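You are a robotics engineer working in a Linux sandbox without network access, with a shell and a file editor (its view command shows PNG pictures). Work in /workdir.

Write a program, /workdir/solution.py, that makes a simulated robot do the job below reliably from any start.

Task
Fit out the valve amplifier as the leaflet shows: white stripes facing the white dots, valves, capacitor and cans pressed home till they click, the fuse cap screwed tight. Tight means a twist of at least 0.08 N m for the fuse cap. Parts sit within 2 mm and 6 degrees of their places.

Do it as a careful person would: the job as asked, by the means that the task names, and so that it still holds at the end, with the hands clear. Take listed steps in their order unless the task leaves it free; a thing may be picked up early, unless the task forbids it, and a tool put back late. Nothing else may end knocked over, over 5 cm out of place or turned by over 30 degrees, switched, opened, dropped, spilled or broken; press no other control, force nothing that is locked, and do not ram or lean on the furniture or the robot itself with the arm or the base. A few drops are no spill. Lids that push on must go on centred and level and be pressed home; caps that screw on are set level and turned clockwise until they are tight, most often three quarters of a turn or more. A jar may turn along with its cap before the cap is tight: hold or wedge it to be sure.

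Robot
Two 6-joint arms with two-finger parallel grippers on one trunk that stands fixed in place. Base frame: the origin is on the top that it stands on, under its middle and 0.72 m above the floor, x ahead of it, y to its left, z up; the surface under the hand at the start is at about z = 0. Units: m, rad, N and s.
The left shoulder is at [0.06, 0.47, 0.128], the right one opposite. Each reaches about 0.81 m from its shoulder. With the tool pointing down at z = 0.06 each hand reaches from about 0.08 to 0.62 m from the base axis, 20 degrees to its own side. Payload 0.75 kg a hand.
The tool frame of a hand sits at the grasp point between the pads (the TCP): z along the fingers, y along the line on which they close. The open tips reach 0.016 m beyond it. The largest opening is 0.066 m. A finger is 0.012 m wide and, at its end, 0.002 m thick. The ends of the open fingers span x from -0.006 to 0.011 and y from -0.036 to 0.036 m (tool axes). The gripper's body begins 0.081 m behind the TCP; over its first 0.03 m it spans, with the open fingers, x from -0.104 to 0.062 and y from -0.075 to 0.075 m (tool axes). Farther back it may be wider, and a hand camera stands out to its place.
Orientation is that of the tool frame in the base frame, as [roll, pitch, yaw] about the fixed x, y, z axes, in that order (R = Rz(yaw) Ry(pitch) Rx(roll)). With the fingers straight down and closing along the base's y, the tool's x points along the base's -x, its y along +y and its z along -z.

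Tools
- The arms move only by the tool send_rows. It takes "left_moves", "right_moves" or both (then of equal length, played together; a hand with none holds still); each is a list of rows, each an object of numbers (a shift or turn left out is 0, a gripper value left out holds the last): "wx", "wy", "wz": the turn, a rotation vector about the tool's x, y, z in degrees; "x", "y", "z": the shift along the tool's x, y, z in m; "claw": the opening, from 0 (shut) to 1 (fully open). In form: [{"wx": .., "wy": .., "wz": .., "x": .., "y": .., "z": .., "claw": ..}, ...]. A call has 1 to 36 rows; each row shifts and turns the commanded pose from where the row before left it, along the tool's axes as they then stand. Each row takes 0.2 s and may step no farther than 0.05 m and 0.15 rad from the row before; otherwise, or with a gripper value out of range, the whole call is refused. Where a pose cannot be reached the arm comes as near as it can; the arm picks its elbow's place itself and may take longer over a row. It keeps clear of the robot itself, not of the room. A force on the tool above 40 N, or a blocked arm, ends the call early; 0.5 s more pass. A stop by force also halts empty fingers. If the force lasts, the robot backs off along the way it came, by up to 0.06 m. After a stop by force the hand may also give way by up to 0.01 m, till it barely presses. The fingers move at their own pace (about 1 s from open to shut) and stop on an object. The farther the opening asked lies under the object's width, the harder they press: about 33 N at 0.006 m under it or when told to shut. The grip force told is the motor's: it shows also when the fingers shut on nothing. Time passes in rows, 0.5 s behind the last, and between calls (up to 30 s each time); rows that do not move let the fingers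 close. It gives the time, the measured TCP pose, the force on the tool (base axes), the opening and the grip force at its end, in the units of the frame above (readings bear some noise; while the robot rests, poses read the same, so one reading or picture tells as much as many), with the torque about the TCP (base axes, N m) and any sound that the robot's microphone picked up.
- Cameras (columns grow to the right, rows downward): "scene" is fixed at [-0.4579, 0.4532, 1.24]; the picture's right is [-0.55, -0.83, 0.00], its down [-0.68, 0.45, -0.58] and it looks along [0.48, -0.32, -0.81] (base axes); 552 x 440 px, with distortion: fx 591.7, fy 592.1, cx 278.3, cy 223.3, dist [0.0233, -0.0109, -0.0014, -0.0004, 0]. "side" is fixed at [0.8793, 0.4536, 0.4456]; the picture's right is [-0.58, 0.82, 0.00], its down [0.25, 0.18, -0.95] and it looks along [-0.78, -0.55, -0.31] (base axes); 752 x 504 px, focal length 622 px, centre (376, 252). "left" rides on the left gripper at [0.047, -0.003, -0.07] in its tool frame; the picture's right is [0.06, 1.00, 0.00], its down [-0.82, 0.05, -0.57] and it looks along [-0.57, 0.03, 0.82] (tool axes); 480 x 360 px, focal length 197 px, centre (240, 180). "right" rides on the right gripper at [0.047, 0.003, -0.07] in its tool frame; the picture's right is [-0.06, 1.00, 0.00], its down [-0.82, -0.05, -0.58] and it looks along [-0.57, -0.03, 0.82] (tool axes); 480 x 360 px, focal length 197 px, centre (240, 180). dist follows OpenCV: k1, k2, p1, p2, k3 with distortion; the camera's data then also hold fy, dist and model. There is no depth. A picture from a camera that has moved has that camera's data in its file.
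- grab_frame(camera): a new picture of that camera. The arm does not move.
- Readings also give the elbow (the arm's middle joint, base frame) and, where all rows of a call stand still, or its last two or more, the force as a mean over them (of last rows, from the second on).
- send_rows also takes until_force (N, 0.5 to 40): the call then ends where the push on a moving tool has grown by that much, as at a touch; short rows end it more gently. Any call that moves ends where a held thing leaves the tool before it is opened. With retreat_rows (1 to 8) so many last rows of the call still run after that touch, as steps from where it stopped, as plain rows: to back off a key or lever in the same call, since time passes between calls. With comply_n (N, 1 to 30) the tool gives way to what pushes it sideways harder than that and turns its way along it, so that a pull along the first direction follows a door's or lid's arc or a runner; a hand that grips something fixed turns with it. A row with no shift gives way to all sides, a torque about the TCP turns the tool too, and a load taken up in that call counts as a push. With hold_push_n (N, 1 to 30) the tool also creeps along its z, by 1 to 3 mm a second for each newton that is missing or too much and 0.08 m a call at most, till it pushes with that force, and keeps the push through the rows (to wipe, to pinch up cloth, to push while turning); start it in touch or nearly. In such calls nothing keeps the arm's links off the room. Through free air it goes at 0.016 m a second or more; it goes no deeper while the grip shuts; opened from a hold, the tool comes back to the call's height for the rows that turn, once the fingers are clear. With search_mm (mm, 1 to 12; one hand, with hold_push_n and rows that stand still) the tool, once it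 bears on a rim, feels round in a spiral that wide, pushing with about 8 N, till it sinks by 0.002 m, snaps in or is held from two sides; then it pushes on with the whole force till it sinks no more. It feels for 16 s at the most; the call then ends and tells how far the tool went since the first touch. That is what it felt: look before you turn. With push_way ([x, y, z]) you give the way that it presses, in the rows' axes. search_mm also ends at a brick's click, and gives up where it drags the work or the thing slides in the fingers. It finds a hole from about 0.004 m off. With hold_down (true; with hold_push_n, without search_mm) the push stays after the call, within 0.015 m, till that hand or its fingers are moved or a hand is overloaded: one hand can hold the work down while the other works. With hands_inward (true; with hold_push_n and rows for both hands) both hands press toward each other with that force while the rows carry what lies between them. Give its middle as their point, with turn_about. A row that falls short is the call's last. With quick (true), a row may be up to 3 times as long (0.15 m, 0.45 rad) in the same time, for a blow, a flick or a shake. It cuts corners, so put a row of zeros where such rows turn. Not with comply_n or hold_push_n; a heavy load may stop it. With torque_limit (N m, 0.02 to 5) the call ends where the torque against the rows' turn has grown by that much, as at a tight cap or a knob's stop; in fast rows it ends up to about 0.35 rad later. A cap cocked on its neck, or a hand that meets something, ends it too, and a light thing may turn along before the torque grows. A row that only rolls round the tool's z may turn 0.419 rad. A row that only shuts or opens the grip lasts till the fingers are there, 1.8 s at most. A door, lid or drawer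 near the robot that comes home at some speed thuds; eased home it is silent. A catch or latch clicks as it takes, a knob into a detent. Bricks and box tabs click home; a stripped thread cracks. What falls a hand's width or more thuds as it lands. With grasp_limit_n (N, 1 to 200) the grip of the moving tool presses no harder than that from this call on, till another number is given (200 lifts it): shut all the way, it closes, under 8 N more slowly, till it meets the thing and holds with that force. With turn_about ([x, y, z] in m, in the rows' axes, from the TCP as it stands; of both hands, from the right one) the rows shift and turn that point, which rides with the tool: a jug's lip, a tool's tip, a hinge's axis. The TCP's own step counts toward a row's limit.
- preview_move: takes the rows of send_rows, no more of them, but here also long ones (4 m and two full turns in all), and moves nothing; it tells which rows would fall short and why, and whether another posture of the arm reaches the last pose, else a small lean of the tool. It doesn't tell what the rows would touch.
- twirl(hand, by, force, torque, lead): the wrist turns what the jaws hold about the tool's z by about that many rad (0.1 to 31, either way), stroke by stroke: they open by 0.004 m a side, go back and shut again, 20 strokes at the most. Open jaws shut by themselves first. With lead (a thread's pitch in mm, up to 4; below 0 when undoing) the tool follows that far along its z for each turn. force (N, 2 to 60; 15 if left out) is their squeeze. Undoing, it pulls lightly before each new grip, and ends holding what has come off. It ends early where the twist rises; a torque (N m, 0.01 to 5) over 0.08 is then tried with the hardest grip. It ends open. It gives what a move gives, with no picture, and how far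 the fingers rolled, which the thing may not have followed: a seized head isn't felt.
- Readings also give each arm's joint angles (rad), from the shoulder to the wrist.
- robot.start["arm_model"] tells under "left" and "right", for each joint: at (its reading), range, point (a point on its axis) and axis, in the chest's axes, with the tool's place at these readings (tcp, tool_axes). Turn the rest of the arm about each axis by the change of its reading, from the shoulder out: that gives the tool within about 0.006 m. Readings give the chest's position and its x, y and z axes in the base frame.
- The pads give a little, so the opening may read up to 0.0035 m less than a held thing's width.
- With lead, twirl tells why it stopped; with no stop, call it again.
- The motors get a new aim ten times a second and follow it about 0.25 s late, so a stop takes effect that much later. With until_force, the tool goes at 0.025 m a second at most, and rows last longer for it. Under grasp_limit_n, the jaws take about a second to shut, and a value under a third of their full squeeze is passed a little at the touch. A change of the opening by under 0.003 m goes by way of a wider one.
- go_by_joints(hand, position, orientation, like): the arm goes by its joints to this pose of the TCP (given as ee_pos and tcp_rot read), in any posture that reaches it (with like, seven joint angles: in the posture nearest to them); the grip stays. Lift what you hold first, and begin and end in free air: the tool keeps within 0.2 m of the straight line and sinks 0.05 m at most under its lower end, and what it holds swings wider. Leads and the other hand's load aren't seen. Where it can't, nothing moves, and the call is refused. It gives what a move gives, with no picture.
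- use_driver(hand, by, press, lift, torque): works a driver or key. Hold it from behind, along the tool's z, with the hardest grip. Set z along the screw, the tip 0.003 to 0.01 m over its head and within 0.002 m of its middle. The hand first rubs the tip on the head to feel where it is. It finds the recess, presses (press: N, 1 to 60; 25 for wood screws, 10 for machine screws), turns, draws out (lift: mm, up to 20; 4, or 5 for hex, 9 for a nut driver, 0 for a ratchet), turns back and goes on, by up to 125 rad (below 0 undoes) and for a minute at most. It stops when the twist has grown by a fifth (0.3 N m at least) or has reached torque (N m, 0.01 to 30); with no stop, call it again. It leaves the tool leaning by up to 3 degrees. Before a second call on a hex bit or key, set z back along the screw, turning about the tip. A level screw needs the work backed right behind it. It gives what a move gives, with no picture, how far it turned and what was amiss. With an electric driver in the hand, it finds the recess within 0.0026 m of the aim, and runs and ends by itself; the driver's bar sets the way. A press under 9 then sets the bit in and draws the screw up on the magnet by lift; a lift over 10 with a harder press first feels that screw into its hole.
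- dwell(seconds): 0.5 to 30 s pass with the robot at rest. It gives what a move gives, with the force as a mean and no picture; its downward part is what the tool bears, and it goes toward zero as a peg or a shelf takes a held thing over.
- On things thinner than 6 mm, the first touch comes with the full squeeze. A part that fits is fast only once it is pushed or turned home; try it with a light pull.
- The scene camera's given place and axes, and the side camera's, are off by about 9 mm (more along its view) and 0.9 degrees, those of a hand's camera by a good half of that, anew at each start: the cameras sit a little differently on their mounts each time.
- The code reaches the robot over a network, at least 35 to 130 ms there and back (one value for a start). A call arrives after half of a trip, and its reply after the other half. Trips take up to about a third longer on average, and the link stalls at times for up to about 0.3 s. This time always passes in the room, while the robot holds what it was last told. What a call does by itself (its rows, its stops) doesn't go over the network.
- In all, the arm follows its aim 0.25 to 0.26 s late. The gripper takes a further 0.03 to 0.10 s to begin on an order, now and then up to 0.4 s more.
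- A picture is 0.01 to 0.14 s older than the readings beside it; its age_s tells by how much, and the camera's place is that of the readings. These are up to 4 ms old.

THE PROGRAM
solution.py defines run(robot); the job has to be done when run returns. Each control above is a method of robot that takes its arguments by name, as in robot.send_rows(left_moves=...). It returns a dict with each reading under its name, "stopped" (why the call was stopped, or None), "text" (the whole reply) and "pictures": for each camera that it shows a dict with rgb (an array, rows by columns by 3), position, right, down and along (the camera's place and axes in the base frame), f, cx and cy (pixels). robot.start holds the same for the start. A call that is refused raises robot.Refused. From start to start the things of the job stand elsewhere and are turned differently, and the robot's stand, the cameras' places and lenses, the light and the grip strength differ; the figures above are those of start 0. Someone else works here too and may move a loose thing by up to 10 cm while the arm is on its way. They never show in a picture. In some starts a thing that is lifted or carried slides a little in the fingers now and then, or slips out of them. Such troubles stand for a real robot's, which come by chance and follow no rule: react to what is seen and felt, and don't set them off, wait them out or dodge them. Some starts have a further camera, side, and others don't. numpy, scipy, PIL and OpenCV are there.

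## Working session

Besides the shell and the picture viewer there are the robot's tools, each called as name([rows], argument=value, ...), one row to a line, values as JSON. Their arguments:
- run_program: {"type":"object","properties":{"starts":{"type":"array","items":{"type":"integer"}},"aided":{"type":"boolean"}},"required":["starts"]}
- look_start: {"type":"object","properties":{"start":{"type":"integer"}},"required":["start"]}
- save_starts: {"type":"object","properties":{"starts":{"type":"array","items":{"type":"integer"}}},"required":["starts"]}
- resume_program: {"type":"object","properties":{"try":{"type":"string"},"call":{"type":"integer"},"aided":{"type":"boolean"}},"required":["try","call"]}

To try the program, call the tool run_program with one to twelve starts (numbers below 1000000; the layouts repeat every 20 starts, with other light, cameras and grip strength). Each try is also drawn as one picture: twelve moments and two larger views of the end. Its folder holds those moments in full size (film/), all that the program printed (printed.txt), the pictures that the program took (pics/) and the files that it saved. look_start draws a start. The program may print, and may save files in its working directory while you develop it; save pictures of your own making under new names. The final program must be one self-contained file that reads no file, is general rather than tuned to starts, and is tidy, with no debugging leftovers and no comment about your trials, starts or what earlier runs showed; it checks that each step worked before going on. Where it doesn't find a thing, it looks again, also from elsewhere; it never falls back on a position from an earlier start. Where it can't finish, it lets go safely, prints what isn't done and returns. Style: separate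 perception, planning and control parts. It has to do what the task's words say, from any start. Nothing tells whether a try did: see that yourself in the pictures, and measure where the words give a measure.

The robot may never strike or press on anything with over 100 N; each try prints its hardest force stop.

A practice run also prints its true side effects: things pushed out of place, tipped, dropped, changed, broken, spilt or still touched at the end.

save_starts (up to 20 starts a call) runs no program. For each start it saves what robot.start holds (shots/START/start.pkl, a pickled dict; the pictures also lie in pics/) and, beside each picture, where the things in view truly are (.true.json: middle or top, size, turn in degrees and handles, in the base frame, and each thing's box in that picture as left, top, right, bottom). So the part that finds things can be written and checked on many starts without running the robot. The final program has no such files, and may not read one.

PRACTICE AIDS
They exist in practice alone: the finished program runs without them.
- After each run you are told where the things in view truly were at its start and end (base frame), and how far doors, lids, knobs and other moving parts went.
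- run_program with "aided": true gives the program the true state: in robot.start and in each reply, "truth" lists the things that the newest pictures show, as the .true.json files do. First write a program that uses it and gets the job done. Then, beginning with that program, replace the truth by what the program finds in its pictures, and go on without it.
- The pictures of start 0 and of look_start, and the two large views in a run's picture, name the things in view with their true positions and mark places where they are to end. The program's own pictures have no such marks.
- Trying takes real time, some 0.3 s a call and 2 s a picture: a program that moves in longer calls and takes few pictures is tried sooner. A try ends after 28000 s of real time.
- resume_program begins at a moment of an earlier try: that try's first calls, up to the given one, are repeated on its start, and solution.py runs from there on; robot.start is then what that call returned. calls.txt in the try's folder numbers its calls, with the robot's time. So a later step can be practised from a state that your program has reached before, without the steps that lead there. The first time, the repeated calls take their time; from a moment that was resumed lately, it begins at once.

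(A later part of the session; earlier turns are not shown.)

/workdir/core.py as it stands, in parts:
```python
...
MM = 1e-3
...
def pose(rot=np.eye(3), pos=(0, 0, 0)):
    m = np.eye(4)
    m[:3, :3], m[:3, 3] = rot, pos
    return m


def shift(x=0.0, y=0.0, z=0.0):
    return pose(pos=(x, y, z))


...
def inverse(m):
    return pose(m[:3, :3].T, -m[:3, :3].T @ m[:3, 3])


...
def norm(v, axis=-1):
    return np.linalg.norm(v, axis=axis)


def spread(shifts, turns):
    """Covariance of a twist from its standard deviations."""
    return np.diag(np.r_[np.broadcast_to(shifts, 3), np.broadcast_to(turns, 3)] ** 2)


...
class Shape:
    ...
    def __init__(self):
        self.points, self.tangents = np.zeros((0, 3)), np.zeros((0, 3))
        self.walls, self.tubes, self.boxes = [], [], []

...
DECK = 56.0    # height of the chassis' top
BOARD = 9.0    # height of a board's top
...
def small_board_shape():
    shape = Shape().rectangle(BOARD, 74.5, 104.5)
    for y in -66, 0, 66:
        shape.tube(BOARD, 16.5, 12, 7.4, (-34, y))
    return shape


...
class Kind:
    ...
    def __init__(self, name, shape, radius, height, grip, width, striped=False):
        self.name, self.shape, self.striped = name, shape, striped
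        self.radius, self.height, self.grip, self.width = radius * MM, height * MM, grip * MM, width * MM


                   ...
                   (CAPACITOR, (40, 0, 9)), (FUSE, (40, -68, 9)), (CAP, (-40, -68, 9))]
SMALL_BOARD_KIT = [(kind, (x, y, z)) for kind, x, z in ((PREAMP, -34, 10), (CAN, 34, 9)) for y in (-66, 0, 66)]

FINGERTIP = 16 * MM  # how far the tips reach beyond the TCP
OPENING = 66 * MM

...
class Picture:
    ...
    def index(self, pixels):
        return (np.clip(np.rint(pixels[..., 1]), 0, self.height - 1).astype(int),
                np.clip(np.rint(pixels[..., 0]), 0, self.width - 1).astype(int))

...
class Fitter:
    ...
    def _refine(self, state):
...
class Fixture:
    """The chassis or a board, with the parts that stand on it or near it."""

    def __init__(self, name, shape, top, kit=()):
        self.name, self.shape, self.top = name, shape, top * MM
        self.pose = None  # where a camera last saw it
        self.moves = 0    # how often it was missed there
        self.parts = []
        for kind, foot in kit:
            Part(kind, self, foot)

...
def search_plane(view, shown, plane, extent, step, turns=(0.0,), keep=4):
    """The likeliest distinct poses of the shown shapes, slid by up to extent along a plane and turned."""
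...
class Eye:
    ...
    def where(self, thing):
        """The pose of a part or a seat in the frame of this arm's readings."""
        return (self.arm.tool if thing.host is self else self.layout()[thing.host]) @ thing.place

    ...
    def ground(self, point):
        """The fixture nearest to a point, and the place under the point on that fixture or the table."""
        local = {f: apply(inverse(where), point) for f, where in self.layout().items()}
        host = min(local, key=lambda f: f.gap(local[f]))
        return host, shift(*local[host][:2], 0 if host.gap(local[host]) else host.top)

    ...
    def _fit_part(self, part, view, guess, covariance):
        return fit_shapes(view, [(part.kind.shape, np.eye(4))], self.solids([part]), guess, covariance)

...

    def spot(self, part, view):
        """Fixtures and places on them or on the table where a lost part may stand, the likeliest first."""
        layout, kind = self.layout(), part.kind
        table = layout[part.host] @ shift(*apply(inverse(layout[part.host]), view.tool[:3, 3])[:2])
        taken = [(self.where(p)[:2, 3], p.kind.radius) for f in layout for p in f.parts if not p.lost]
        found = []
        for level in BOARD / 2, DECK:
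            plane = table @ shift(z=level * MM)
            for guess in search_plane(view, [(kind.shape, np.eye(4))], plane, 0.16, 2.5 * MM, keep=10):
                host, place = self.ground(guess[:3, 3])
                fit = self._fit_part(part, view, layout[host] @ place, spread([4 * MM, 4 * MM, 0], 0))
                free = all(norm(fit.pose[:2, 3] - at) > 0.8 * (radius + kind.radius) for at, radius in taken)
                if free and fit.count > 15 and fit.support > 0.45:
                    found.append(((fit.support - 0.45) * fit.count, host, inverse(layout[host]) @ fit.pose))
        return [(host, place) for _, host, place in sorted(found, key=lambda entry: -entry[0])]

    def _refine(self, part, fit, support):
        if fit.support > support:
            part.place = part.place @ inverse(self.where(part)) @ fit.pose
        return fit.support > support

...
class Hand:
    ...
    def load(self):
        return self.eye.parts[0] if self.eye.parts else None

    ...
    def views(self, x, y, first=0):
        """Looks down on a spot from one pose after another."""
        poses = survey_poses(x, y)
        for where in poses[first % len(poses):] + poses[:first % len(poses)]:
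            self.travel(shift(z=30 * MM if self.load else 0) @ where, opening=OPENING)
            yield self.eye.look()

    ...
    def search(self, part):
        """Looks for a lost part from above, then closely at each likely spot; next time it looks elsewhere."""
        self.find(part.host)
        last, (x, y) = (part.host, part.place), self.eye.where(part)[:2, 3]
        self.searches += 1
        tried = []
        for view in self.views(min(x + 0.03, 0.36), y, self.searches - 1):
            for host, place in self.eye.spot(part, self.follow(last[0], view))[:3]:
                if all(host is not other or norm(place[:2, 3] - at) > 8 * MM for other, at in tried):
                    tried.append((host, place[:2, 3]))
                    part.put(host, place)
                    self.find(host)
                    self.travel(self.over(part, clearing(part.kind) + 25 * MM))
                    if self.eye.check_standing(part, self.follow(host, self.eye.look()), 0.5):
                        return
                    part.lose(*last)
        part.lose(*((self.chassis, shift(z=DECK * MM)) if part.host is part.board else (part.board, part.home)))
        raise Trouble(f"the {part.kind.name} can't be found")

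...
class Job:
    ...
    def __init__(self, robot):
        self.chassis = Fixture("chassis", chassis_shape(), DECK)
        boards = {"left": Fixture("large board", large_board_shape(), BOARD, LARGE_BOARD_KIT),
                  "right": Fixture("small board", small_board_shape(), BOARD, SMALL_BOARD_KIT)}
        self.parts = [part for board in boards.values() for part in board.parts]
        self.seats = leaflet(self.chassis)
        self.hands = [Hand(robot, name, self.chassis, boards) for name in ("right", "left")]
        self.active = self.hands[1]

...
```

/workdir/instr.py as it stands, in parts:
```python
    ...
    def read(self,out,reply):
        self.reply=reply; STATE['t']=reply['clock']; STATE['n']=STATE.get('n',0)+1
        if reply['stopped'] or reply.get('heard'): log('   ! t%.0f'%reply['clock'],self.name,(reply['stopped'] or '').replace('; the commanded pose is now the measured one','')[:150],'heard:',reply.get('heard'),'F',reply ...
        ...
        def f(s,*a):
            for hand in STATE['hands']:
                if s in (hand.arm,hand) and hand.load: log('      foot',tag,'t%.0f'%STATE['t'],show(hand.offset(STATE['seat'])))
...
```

View /workdir/runs/021_start9001/film.png

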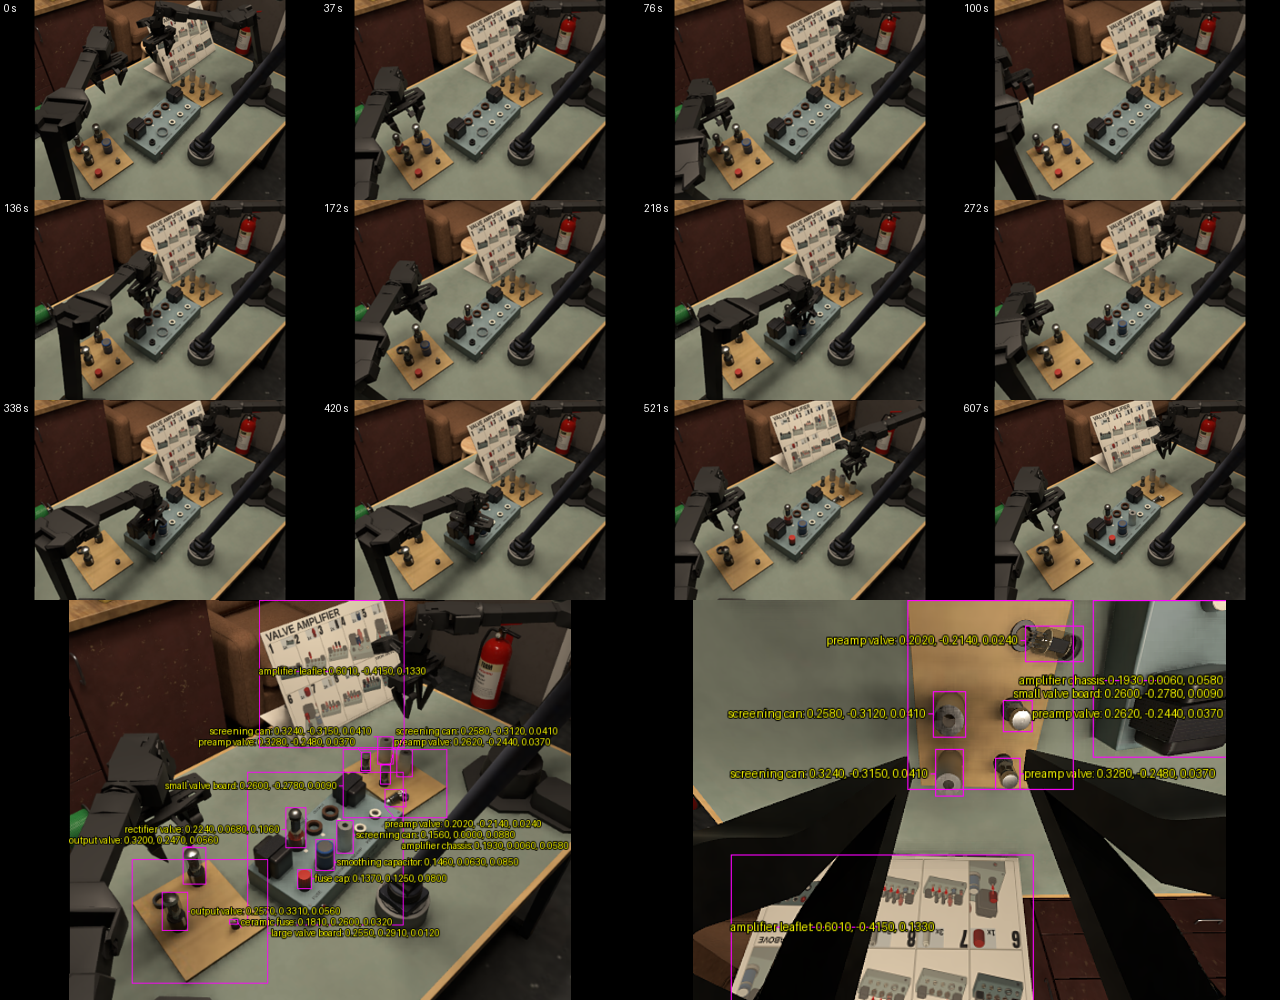

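```bash
cd /workdir; ls shots | head -30; ls shots/0 shots/0/pics; python3 - <<'E'
import json,glob,numpy as np
for s in range(20):
    fs=glob.glob(f'shots/{s}/pics/*scene*.true.json')
    if not fs: continue
    T=json.load(open(fs[0]))
    T=T if isinstance(T,list) else T.get('things',T)
    if s==0: print([t for t in T if 'leaflet' in t['name']], set(t['name'] for t in T))
    g=lambda n:[(np.round(t['centre'],3).tolist(),t['yaw']) for t in T if n in t['name']]
    print(s,g('leaflet'),g('small'),g('large'),g('chassis'))
E
```

```text
0
1
10
11
12
13
14
15
16
17
18
19
2
3
4
5
6
7
8
9
shots/0:
pics
start.pkl

shots/0/pics:
000_left.json
000_left.png
000_left.true.json
000_right.json
000_right.png
000_right.true.json
000_scene.json
000_scene.png
000_scene.true.json
000_side.json
000_side.png
000_side.true.json
[{'name': 'amplifier leaflet', 'centre': [0.453, -0.352, 0.133], 'size': [0.42, 0.193, 0.265], 'yaw': -86.0, 'tilt': 0, 'foot_top_z': [0.0, 0.265], 'box': [253, 9, 408, 183]}] {'rectifier valve', 'amplifier chassis', 'output valve', 'ceramic fuse', 'preamp valve', 'fuse cap', 'small valve board', 'large valve board', 'smoothing capacitor', 'amplifier leaflet', 'screening can'}
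0 [([0.453, -0.352, 0.133], -86.0)] [([0.214, -0.275, 0.009], -87.0)] [([0.21, 0.28, 0.012], -90.0)] [([0.189, -0.002, 0.058], -98.0)]
1 [([0.499, -0.418, 0.133], -85.0)] [([0.26, -0.278, 0.009], -93.0)] [([0.256, 0.29, 0.012], -93.0)] [([0.193, 0.006, 0.058], -81.0)]
2 [([0.509, -0.442, 0.133], -85.0)] [([0.264, -0.372, 0.009], -86.0)] [] [([0.242, -0.094, 0.058], -96.0)]
3 [] [([0.26, -0.27, 0.009], -90.0)] [([0.248, 0.29, 0.012], -94.0)] [([0.172, -0.006, 0.058], -81.0)]
4 [([0.569, -0.421, 0.133], -95.0)] [([0.318, -0.319, 0.009], -91.0)] [([0.317, 0.24, 0.012], -95.0)] [([0.241, -0.053, 0.058], -101.0)]
5 [([0.519, -0.45, 0.133], -87.0)] [([0.27, -0.387, 0.009], -100.0)] [([0.26, 0.18, 0.012], -90.0)] [([0.238, -0.092, 0.058], -92.0)]
6 [([0.487, -0.461, 0.133], -88.0)] [([0.26, -0.27, 0.009], -90.0)] [([0.247, 0.285, 0.012], -87.0)] [([0.256, 0.002, 0.058], -81.0)]
7 [([0.53, -0.437, 0.133], -89.0)] [([0.27, -0.275, 0.009], -91.0)] [([0.263, 0.279, 0.012], -92.0)] [([0.176, -0.003, 0.058], -82.0)]
8 [([0.483, -0.453, 0.133], -89.0)] [([0.26, -0.27, 0.009], -90.0)] [([0.259, 0.29, 0.012], -95.0)] [([0.193, 0.007, 0.058], -100.0)]
9 [([0.514, -0.428, 0.133], -92.0)] [([0.277, -0.334, 0.009], -92.0)] [([0.26, 0.23, 0.012], -90.0)] [([0.19, -0.046, 0.058], -85.0)]
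10 [([0.501, -0.387, 0.133], -92.0)] [([0.26, -0.32, 0.009], -90.0)] [([0.256, 0.241, 0.012], -106.0)] [([0.234, -0.059, 0.058], -95.0)]
11 [([0.499, -0.456, 0.133], -92.0)] [([0.263, -0.288, 0.009], -99.0)] [([0.26, 0.289, 0.012], -94.0)] [([0.256, -0.002, 0.058], -85.0)]
12 [([0.532, -0.437, 0.133], -88.0)] [([0.263, -0.287, 0.009], -96.0)] [([0.267, 0.279, 0.012], -93.0)] [([0.228, 0.01, 0.058], -89.0)]
13 [([0.501, -0.46, 0.133], -86.0)] [([0.258, -0.279, 0.009], -96.0)] [([0.243, 0.29, 0.012], -90.0)] [([0.19, 0.007, 0.058], -84.0)]
14 [([0.501, -0.425, 0.133], -87.0)] [([0.265, -0.271, 0.009], -90.0)] [([0.248, 0.282, 0.012], -97.0)] [([0.234, -0.012, 0.058], -87.0)]
15 [([0.53, -0.445, 0.133], -92.0)] [([0.264, -0.384, 0.009], -109.0)] [([0.255, 0.189, 0.012], -90.0)] [([0.227, -0.082, 0.058], -89.0)]
16 [([0.499, -0.389, 0.133], -90.0)] [([0.265, -0.29, 0.009], -101.0)] [([0.258, 0.294, 0.012], -87.0)] [([0.219, 0.008, 0.058], -99.0)]
17 [([0.499, -0.424, 0.133], -89.0)] [([0.269, -0.272, 0.009], -88.0)] [([0.26, 0.28, 0.012], -90.0)] [([0.17, 0.004, 0.058], -80.0)]
18 [([0.509, -0.394, 0.133], -96.0)] [([0.26, -0.27, 0.009], -90.0)] [([0.26, 0.28, 0.012], -90.0)] [([0.242, 0.005, 0.058], -98.0)]
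19 [([0.503, -0.401, 0.133], -95.0)] [([0.26, -0.27, 0.009], -90.0)] [([0.256, 0.28, 0.012], -91.0)] [([0.21, 0.0, 0.058], -105.0)]
```

```bash
cd /workdir; python3 - <<'E'
import pickle,numpy as np
start,LOG=pickle.load(open('runs/021_start9001/log.pkl','rb'))
for k in range(54,64):
    e=LOG[k]; print(k,e['h'],np.round(e['tool'][:3,3],3),e['tag'], np.round(e['part'][:3,3],3) if 'part' in e else None)
E
cat sp3.py | head -60; cat lv.py
```

```text
54 right [ 0.2   -0.238  0.115] pick [ 0.193 -0.238  0.012]
55 right [ 0.193 -0.237  0.059] pick [ 0.193 -0.238  0.012]
56 right [ 0.224 -0.241  0.235] search [ 0.397 -0.3    0.002]
57 right [ 0.197 -0.239  0.118] search [ 0.19  -0.239  0.011]
58 right [ 0.414 -0.306  0.113] search [ 0.42  -0.293 -0.001]
59 right [ 0.425 -0.297  0.102] pick [ 0.42  -0.286 -0.001]
60 right [ 0.36  -0.363  0.253] search [ 0.495 -0.47  -0.   ]
61 right [ 0.541 -0.39   0.121] search [ 0.549 -0.398  0.004]
62 right [ 0.551 -0.398  0.104] pick [ 0.575 -0.388  0.008]
63 right [ 0.199 -0.303  0.116] pick [ 0.189 -0.306  0.01 ]
import pickle,numpy as np,collections
R=pickle.load(open('sp0.pkl','rb'))+pickle.load(open('sp1.pkl','rb'))
for kind in sorted(set(r[2] for r in R)):
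    T=[];F=[]
    for run,k,n,C in R:
        if n!=kind: continue
        m=(C[:,1]-.45)*C[:,2]
        for sel,L in (C[:,0]<4,T),(C[:,0]>12,F):
            if sel.any(): c=C[sel][m[sel].argmax()]; L.append('%.2f/%d'%(c[1],c[2]))
            else: L.append('-')
    print(kind,'\n  T',' '.join(T),'\n  F',' '.join(F))
# view logged pictures with overlays: python3 lv.py RUN k1 k2 ... [-s scale] [-c cols] [--crop l t r b]
import sys,argparse
from dcore import *
ap=argparse.ArgumentParser(); ap.add_argument('run'); ap.add_argument('ks',type=int,nargs='+'); ap.add_argument('-s',type=float,default=1); ap.add_argument('-c',type=int,default=3); ap.add_argument('--crop',type=int,nargs=4); ap.add_argument('-n',action='store_true'); ap.add_argument('-o',default='v/a.png')
def load(run):
    start,LOG=pickle.load(open(f'runs/{run}/log.pkl','rb'))
    for e in LOG:
        if e['d']['rgb'].ndim<3: e['d']['rgb']=cv2.imdecode(e['d']['rgb'],1)
    return start,LOG
KINDS={k.name:k for k in (RECTIFIER,OUTPUT,CAPACITOR,FUSE,CAP,PREAMP,CAN)}
SHAPES={'chassis':chassis_shape(),'large board':large_board_shape(),'small board':small_board_shape()}
def tool_of(e):
    if 'tool' in e: return e['tool']
    h=e['h']; return pose(Rotation.from_euler('xyz',e['r'][h+'_tcp_rot']).as_matrix(),e['r'][h+'_ee_pos'])
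def view_of(e):
    eye=Eye.__new__(Eye); eye.mount=e['mount']; return eye.view(e['d'],tool_of(e),e['r'][e['h']+'_gripper_width'])
if __name__=='__main__':
    a=ap.parse_args(); start,LOG=load(a.run); ims=[]
    for k in a.ks:
        e=LOG[k]; v=view_of(e); things=[]
        if 'track' in e and not a.n: things=[(SHAPES[e['F']],e['track'])]
        if e.get('kind') and not a.n: things.append((KINDS[e['kind']].shape,e['part']))
        im=overlay(v,things,scale=3)
        if a.crop: l,t,r,b=[3*x for x in a.crop]; im=im[t:b,l:r]
        im=cv2.resize(im,None,fx=a.s/3,fy=a.s/3,interpolation=cv2.INTER_AREA); cv2.putText(im,str(k),(3,14),0,0.5,(0,255,255),1); ims.append(im)
    while len(ims)%a.c and len(ims)>a.c: ims.append(ims[0]*0)
    cv2.imwrite(a.o,np.vstack([np.hstack(ims[i:i+a.c]) for i in range(0,len(ims),a.c)]))
```

```bash
cd /workdir; python3 sp3.py; cat sp.py; grep -h "stands" runs/019*/log.txt | awk '{for(i=1;i<=NF;i++) if($i=="stands"){k=""; for(j=1;j<i;j++) k=k" "$j; split($(i+1),a,"/"); print k":"a[1]}}' | sort | awk -F: '{n[$1]++; v[$1,n[$1]]=$2} END{for(k in n) print k, n[k], "min",v[k,1], "p5",v[k,int(n[k]*0.05)+1], "p25",v[k,int(n[k]*0.25)], "med",v[k,int(n[k]/2)]}'
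```

```text
can 
  T 0.94/93 0.89/92 0.94/92 0.87/92 0.82/63 0.76/93 0.88/92 0.89/93 0.75/92 0.86/92 
  F 0.51/48 0.56/50 0.56/48 0.52/48 0.48/93 0.42/48 0.54/44 0.56/41 0.37/93 0.48/48
capacitor 
  T 0.65/148 0.52/138 0.59/144 0.67/132 0.69/144 0.61/147 0.59/133 0.57/142 0.60/135 0.65/130 
  F 0.00/0 0.75/6 0.53/49 0.74/23 0.46/149 0.40/72 0.59/38 0.41/150 0.64/56 0.57/45
fuse 
  T - 0.71/28 0.59/29 0.71/29 0.59/24 0.52/27 - - 0.68/28 0.66/29 
  F 0.73/24 0.95/12 0.64/40 0.96/5 0.67/38 0.68/40 0.91/15 0.57/40 0.73/40 0.75/15
fuse cap 
  T 0.84/53 0.86/53 0.84/52 0.86/53 0.90/53 0.78/53 0.85/52 0.84/52 0.84/52 0.86/53 
  F 0.36/51 0.51/6 0.85/16 0.71/20 0.69/33 0.85/14 0.46/35 0.57/42 0.55/44 0.00/0
output valve 
  T - 0.48/89 0.64/68 0.66/85 0.53/86 - 0.59/83 0.76/25 0.59/84 0.58/81 
  F 0.23/15 0.55/7 0.58/43 0.71/35 0.99/14 0.35/40 0.00/0 0.33/44 0.48/72 0.50/58
preamp valve 
  T 0.80/58 0.70/58 0.72/58 0.74/57 0.81/39 0.62/58 0.72/58 0.75/57 0.67/57 0.75/58 
  F 0.61/58 0.60/58 0.63/58 0.61/58 0.65/58 0.58/57 0.63/58 0.61/58 0.52/58 0.65/58
rectifier 
  T 0.71/109 0.67/98 0.67/107 0.79/95 0.69/104 0.64/107 0.69/101 0.69/106 0.70/94 0.72/91 
  F 0.00/0 0.54/9 0.50/89 0.64/41 0.62/31 0.35/40 0.00/0 0.48/103 0.48/72 0.78/5
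import sys,glob,collections,time
from lv import *
class FakeArm: pass
def world(e):
    ch=Fixture("chassis",chassis_shape(),DECK); b={"large board":Fixture("large board",large_board_shape(),BOARD,LARGE_BOARD_KIT),"small board":Fixture("small board",small_board_shape(),BOARD,SMALL_BOARD_KIT)}
    eye=Eye.__new__(Eye); eye.arm=FakeArm(); eye.arm.tool=tool_of(e); eye.fixtures=[ch,*b.values()]; eye.tracks={}; eye.parts=[]; eye.mount=e['mount']
    return eye,ch,b
if __name__=='__main__':
  R=collections.defaultdict(list)
  for f in sorted(glob.glob('runs/019*/log.pkl'))[:int(sys.argv[1])]:
    start,LOG=load(f.split('/')[1]); cpose={}
    for k,e in enumerate(LOG[:14]):
        if e.get('F')=='chassis': cpose[e['h']]=e['track']
        if e['tag'] is None and e.get('F','chassis')!='chassis':
            eye,ch,b=world(e); B=b[e['F']]; B.pose=e['track']; ch.pose=cpose[e['h']]; v=view_of(e)
            kinds=set()
            for p in list(B.parts):
                if p.kind in kinds: continue
                kinds.add(p.kind); true=p.place.copy(); p.lost=True; t=time.time()
                ok=eye.spot(p,v); err=norm((eye.where(p)-B.pose@true)[:2,3])*1e3 if ok else -1
                p.put(B,true)
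                ghost=Part(p.kind,B,(0,0,9)); ghost.lost=True; fp=eye.spot(ghost,v); ghost.host.parts.remove(ghost)
                R[p.kind.name].append((round(err),int(fp)))
  for n,r in R.items(): print(n,'err',[a for a,b in r],'false',sum(b for a,b in r))
 fuse 30 min 0.57 p5 0.66 p25 0.73 med 0.76
 output valve 73 min 0.55 p5 0.58 p25 0.66 med 0.70
 preamp valve 60 min 0.64 p5 0.68 p25 0.74 med 0.78
 fuse cap 20 min 0.70 p5 0.70 p25 0.73 med 0.76
 capacitor 20 min 0.65 p5 0.69 p25 0.76 med 0.79
 can 60 min 0.68 p5 0.70 p25 0.74 med 0.77
 rectifier 26 min 0.57 p5 0.58 p25 0.65 med 0.71
```

```bash
cd /workdir; python3 - <<'E'
import re
p='src/40_scene.py'; s=open(p).read()
old=s[s.index('    def __init__(self, name, shape, top, kit=()):'):s.index('        self.pose = None  # where a camera')]
new='''    def __init__(self, name, shape, top, kit=(), room=np.inf):
        self.name, self.shape, self.top = name, shape, top * MM
        self.room = room * MM  # how far behind its middle a hand may go
'''
s=s.replace(old,new)
s=s.replace('''        self.pose = None  # where a camera last saw it
        self.moves = 0    # how often it was missed there
''','''        self.pose = None       # where a camera last saw it
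        self.moves = 0         # how often it was missed there
''')
old=s[s.index('    def spot(self, part, view):'):s.index('    def _refine(self, part, fit, support):')]
new='''    def spot(self, part, view):
        """Fixtures and places on them or on the table where a lost part may stand, the likeliest first."""
        layout, kind, last = self.layout(), part.kind, self.where(part)
        table = layout[part.host] @ shift(*part.place[:2, 3])
        taken = [(self.where(p)[:2, 3], p.kind.radius) for f in layout for p in f.parts if not p.lost]
        found = []
        for level in BOARD / 2, DECK:
            plane = table @ shift(z=level * MM)
            for guess in search_plane(view, [(kind.shape, np.eye(4))], plane, 0.13, 2.5 * MM, keep=10):
                host, place = self.ground(guess[:3, 3])
                fit = self._fit_part(part, view, layout[host] @ place, spread([4 * MM, 4 * MM, 0], 0))
                place = inverse(layout[host]) @ fit.pose
                free = all(norm(fit.pose[:2, 3] - at) > 0.8 * (radius + kind.radius) for at, radius in taken)
                near = norm((fit.pose - last)[:2, 3]) < 0.14 and place[1, 3] < host.room
                if free and near and fit.count > 15 and fit.support > 0.45:
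                    found.append(((fit.support - 0.45) * fit.count, host, place))
        return [(host, place) for _, host, place in sorted(found, key=lambda entry: -entry[0])]

'''
s=s.replace(old,new); open(p,'w').write(s)
p='src/80_job.py'; s=open(p).read()
s=s.replace('''"right": Fixture("small board", small_board_shape(), BOARD, SMALL_BOARD_KIT)}''','''"right": Fixture("small board", small_board_shape(), BOARD, SMALL_BOARD_KIT, LEAFLET_ROOM)}''')
open(p,'w').write(s)
p='src/25_models.py'; s=open(p).read()
s=s.replace('''for y in (-66, 0, 66)]

FINGERTIP''','''for y in (-66, 0, 66)]
LEAFLET_ROOM = 115  # the leaflet stands behind the small board: the hands go no farther than this from its middle

FINGERTIP''')
open(p,'w').write(s)
p='src/70_hand.py'; s=open(p).read()
s=s.replace("self.views(min(x + 0.03, 0.36), y, self.searches - 1)","self.views(min(x + 0.03, 0.32), y, self.searches - 1)")
open(p,'w').write(s)
E
./build.sh instr.py tail.py; grep -n "LEAFLET_ROOM" core.py; cmp core.py solution.py; cat build.sh; python3 -c "import solution"
```

```text
265:LEAFLET_ROOM = 115  # the leaflet stands behind the small board: the hands go no farther than this from its middle
1267:                  "right": Fixture("small board", small_board_shape(), BOARD, SMALL_BOARD_KIT, LEAFLET_ROOM)}
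#!/bin/bash
cd /workdir; cat src/*.py > core.py; cat core.py dbg.py > dcore.py; cat dcore.py "$@" > solution.pycmp: EOF on ‘core.py’ after byte 63988, line 1379
```

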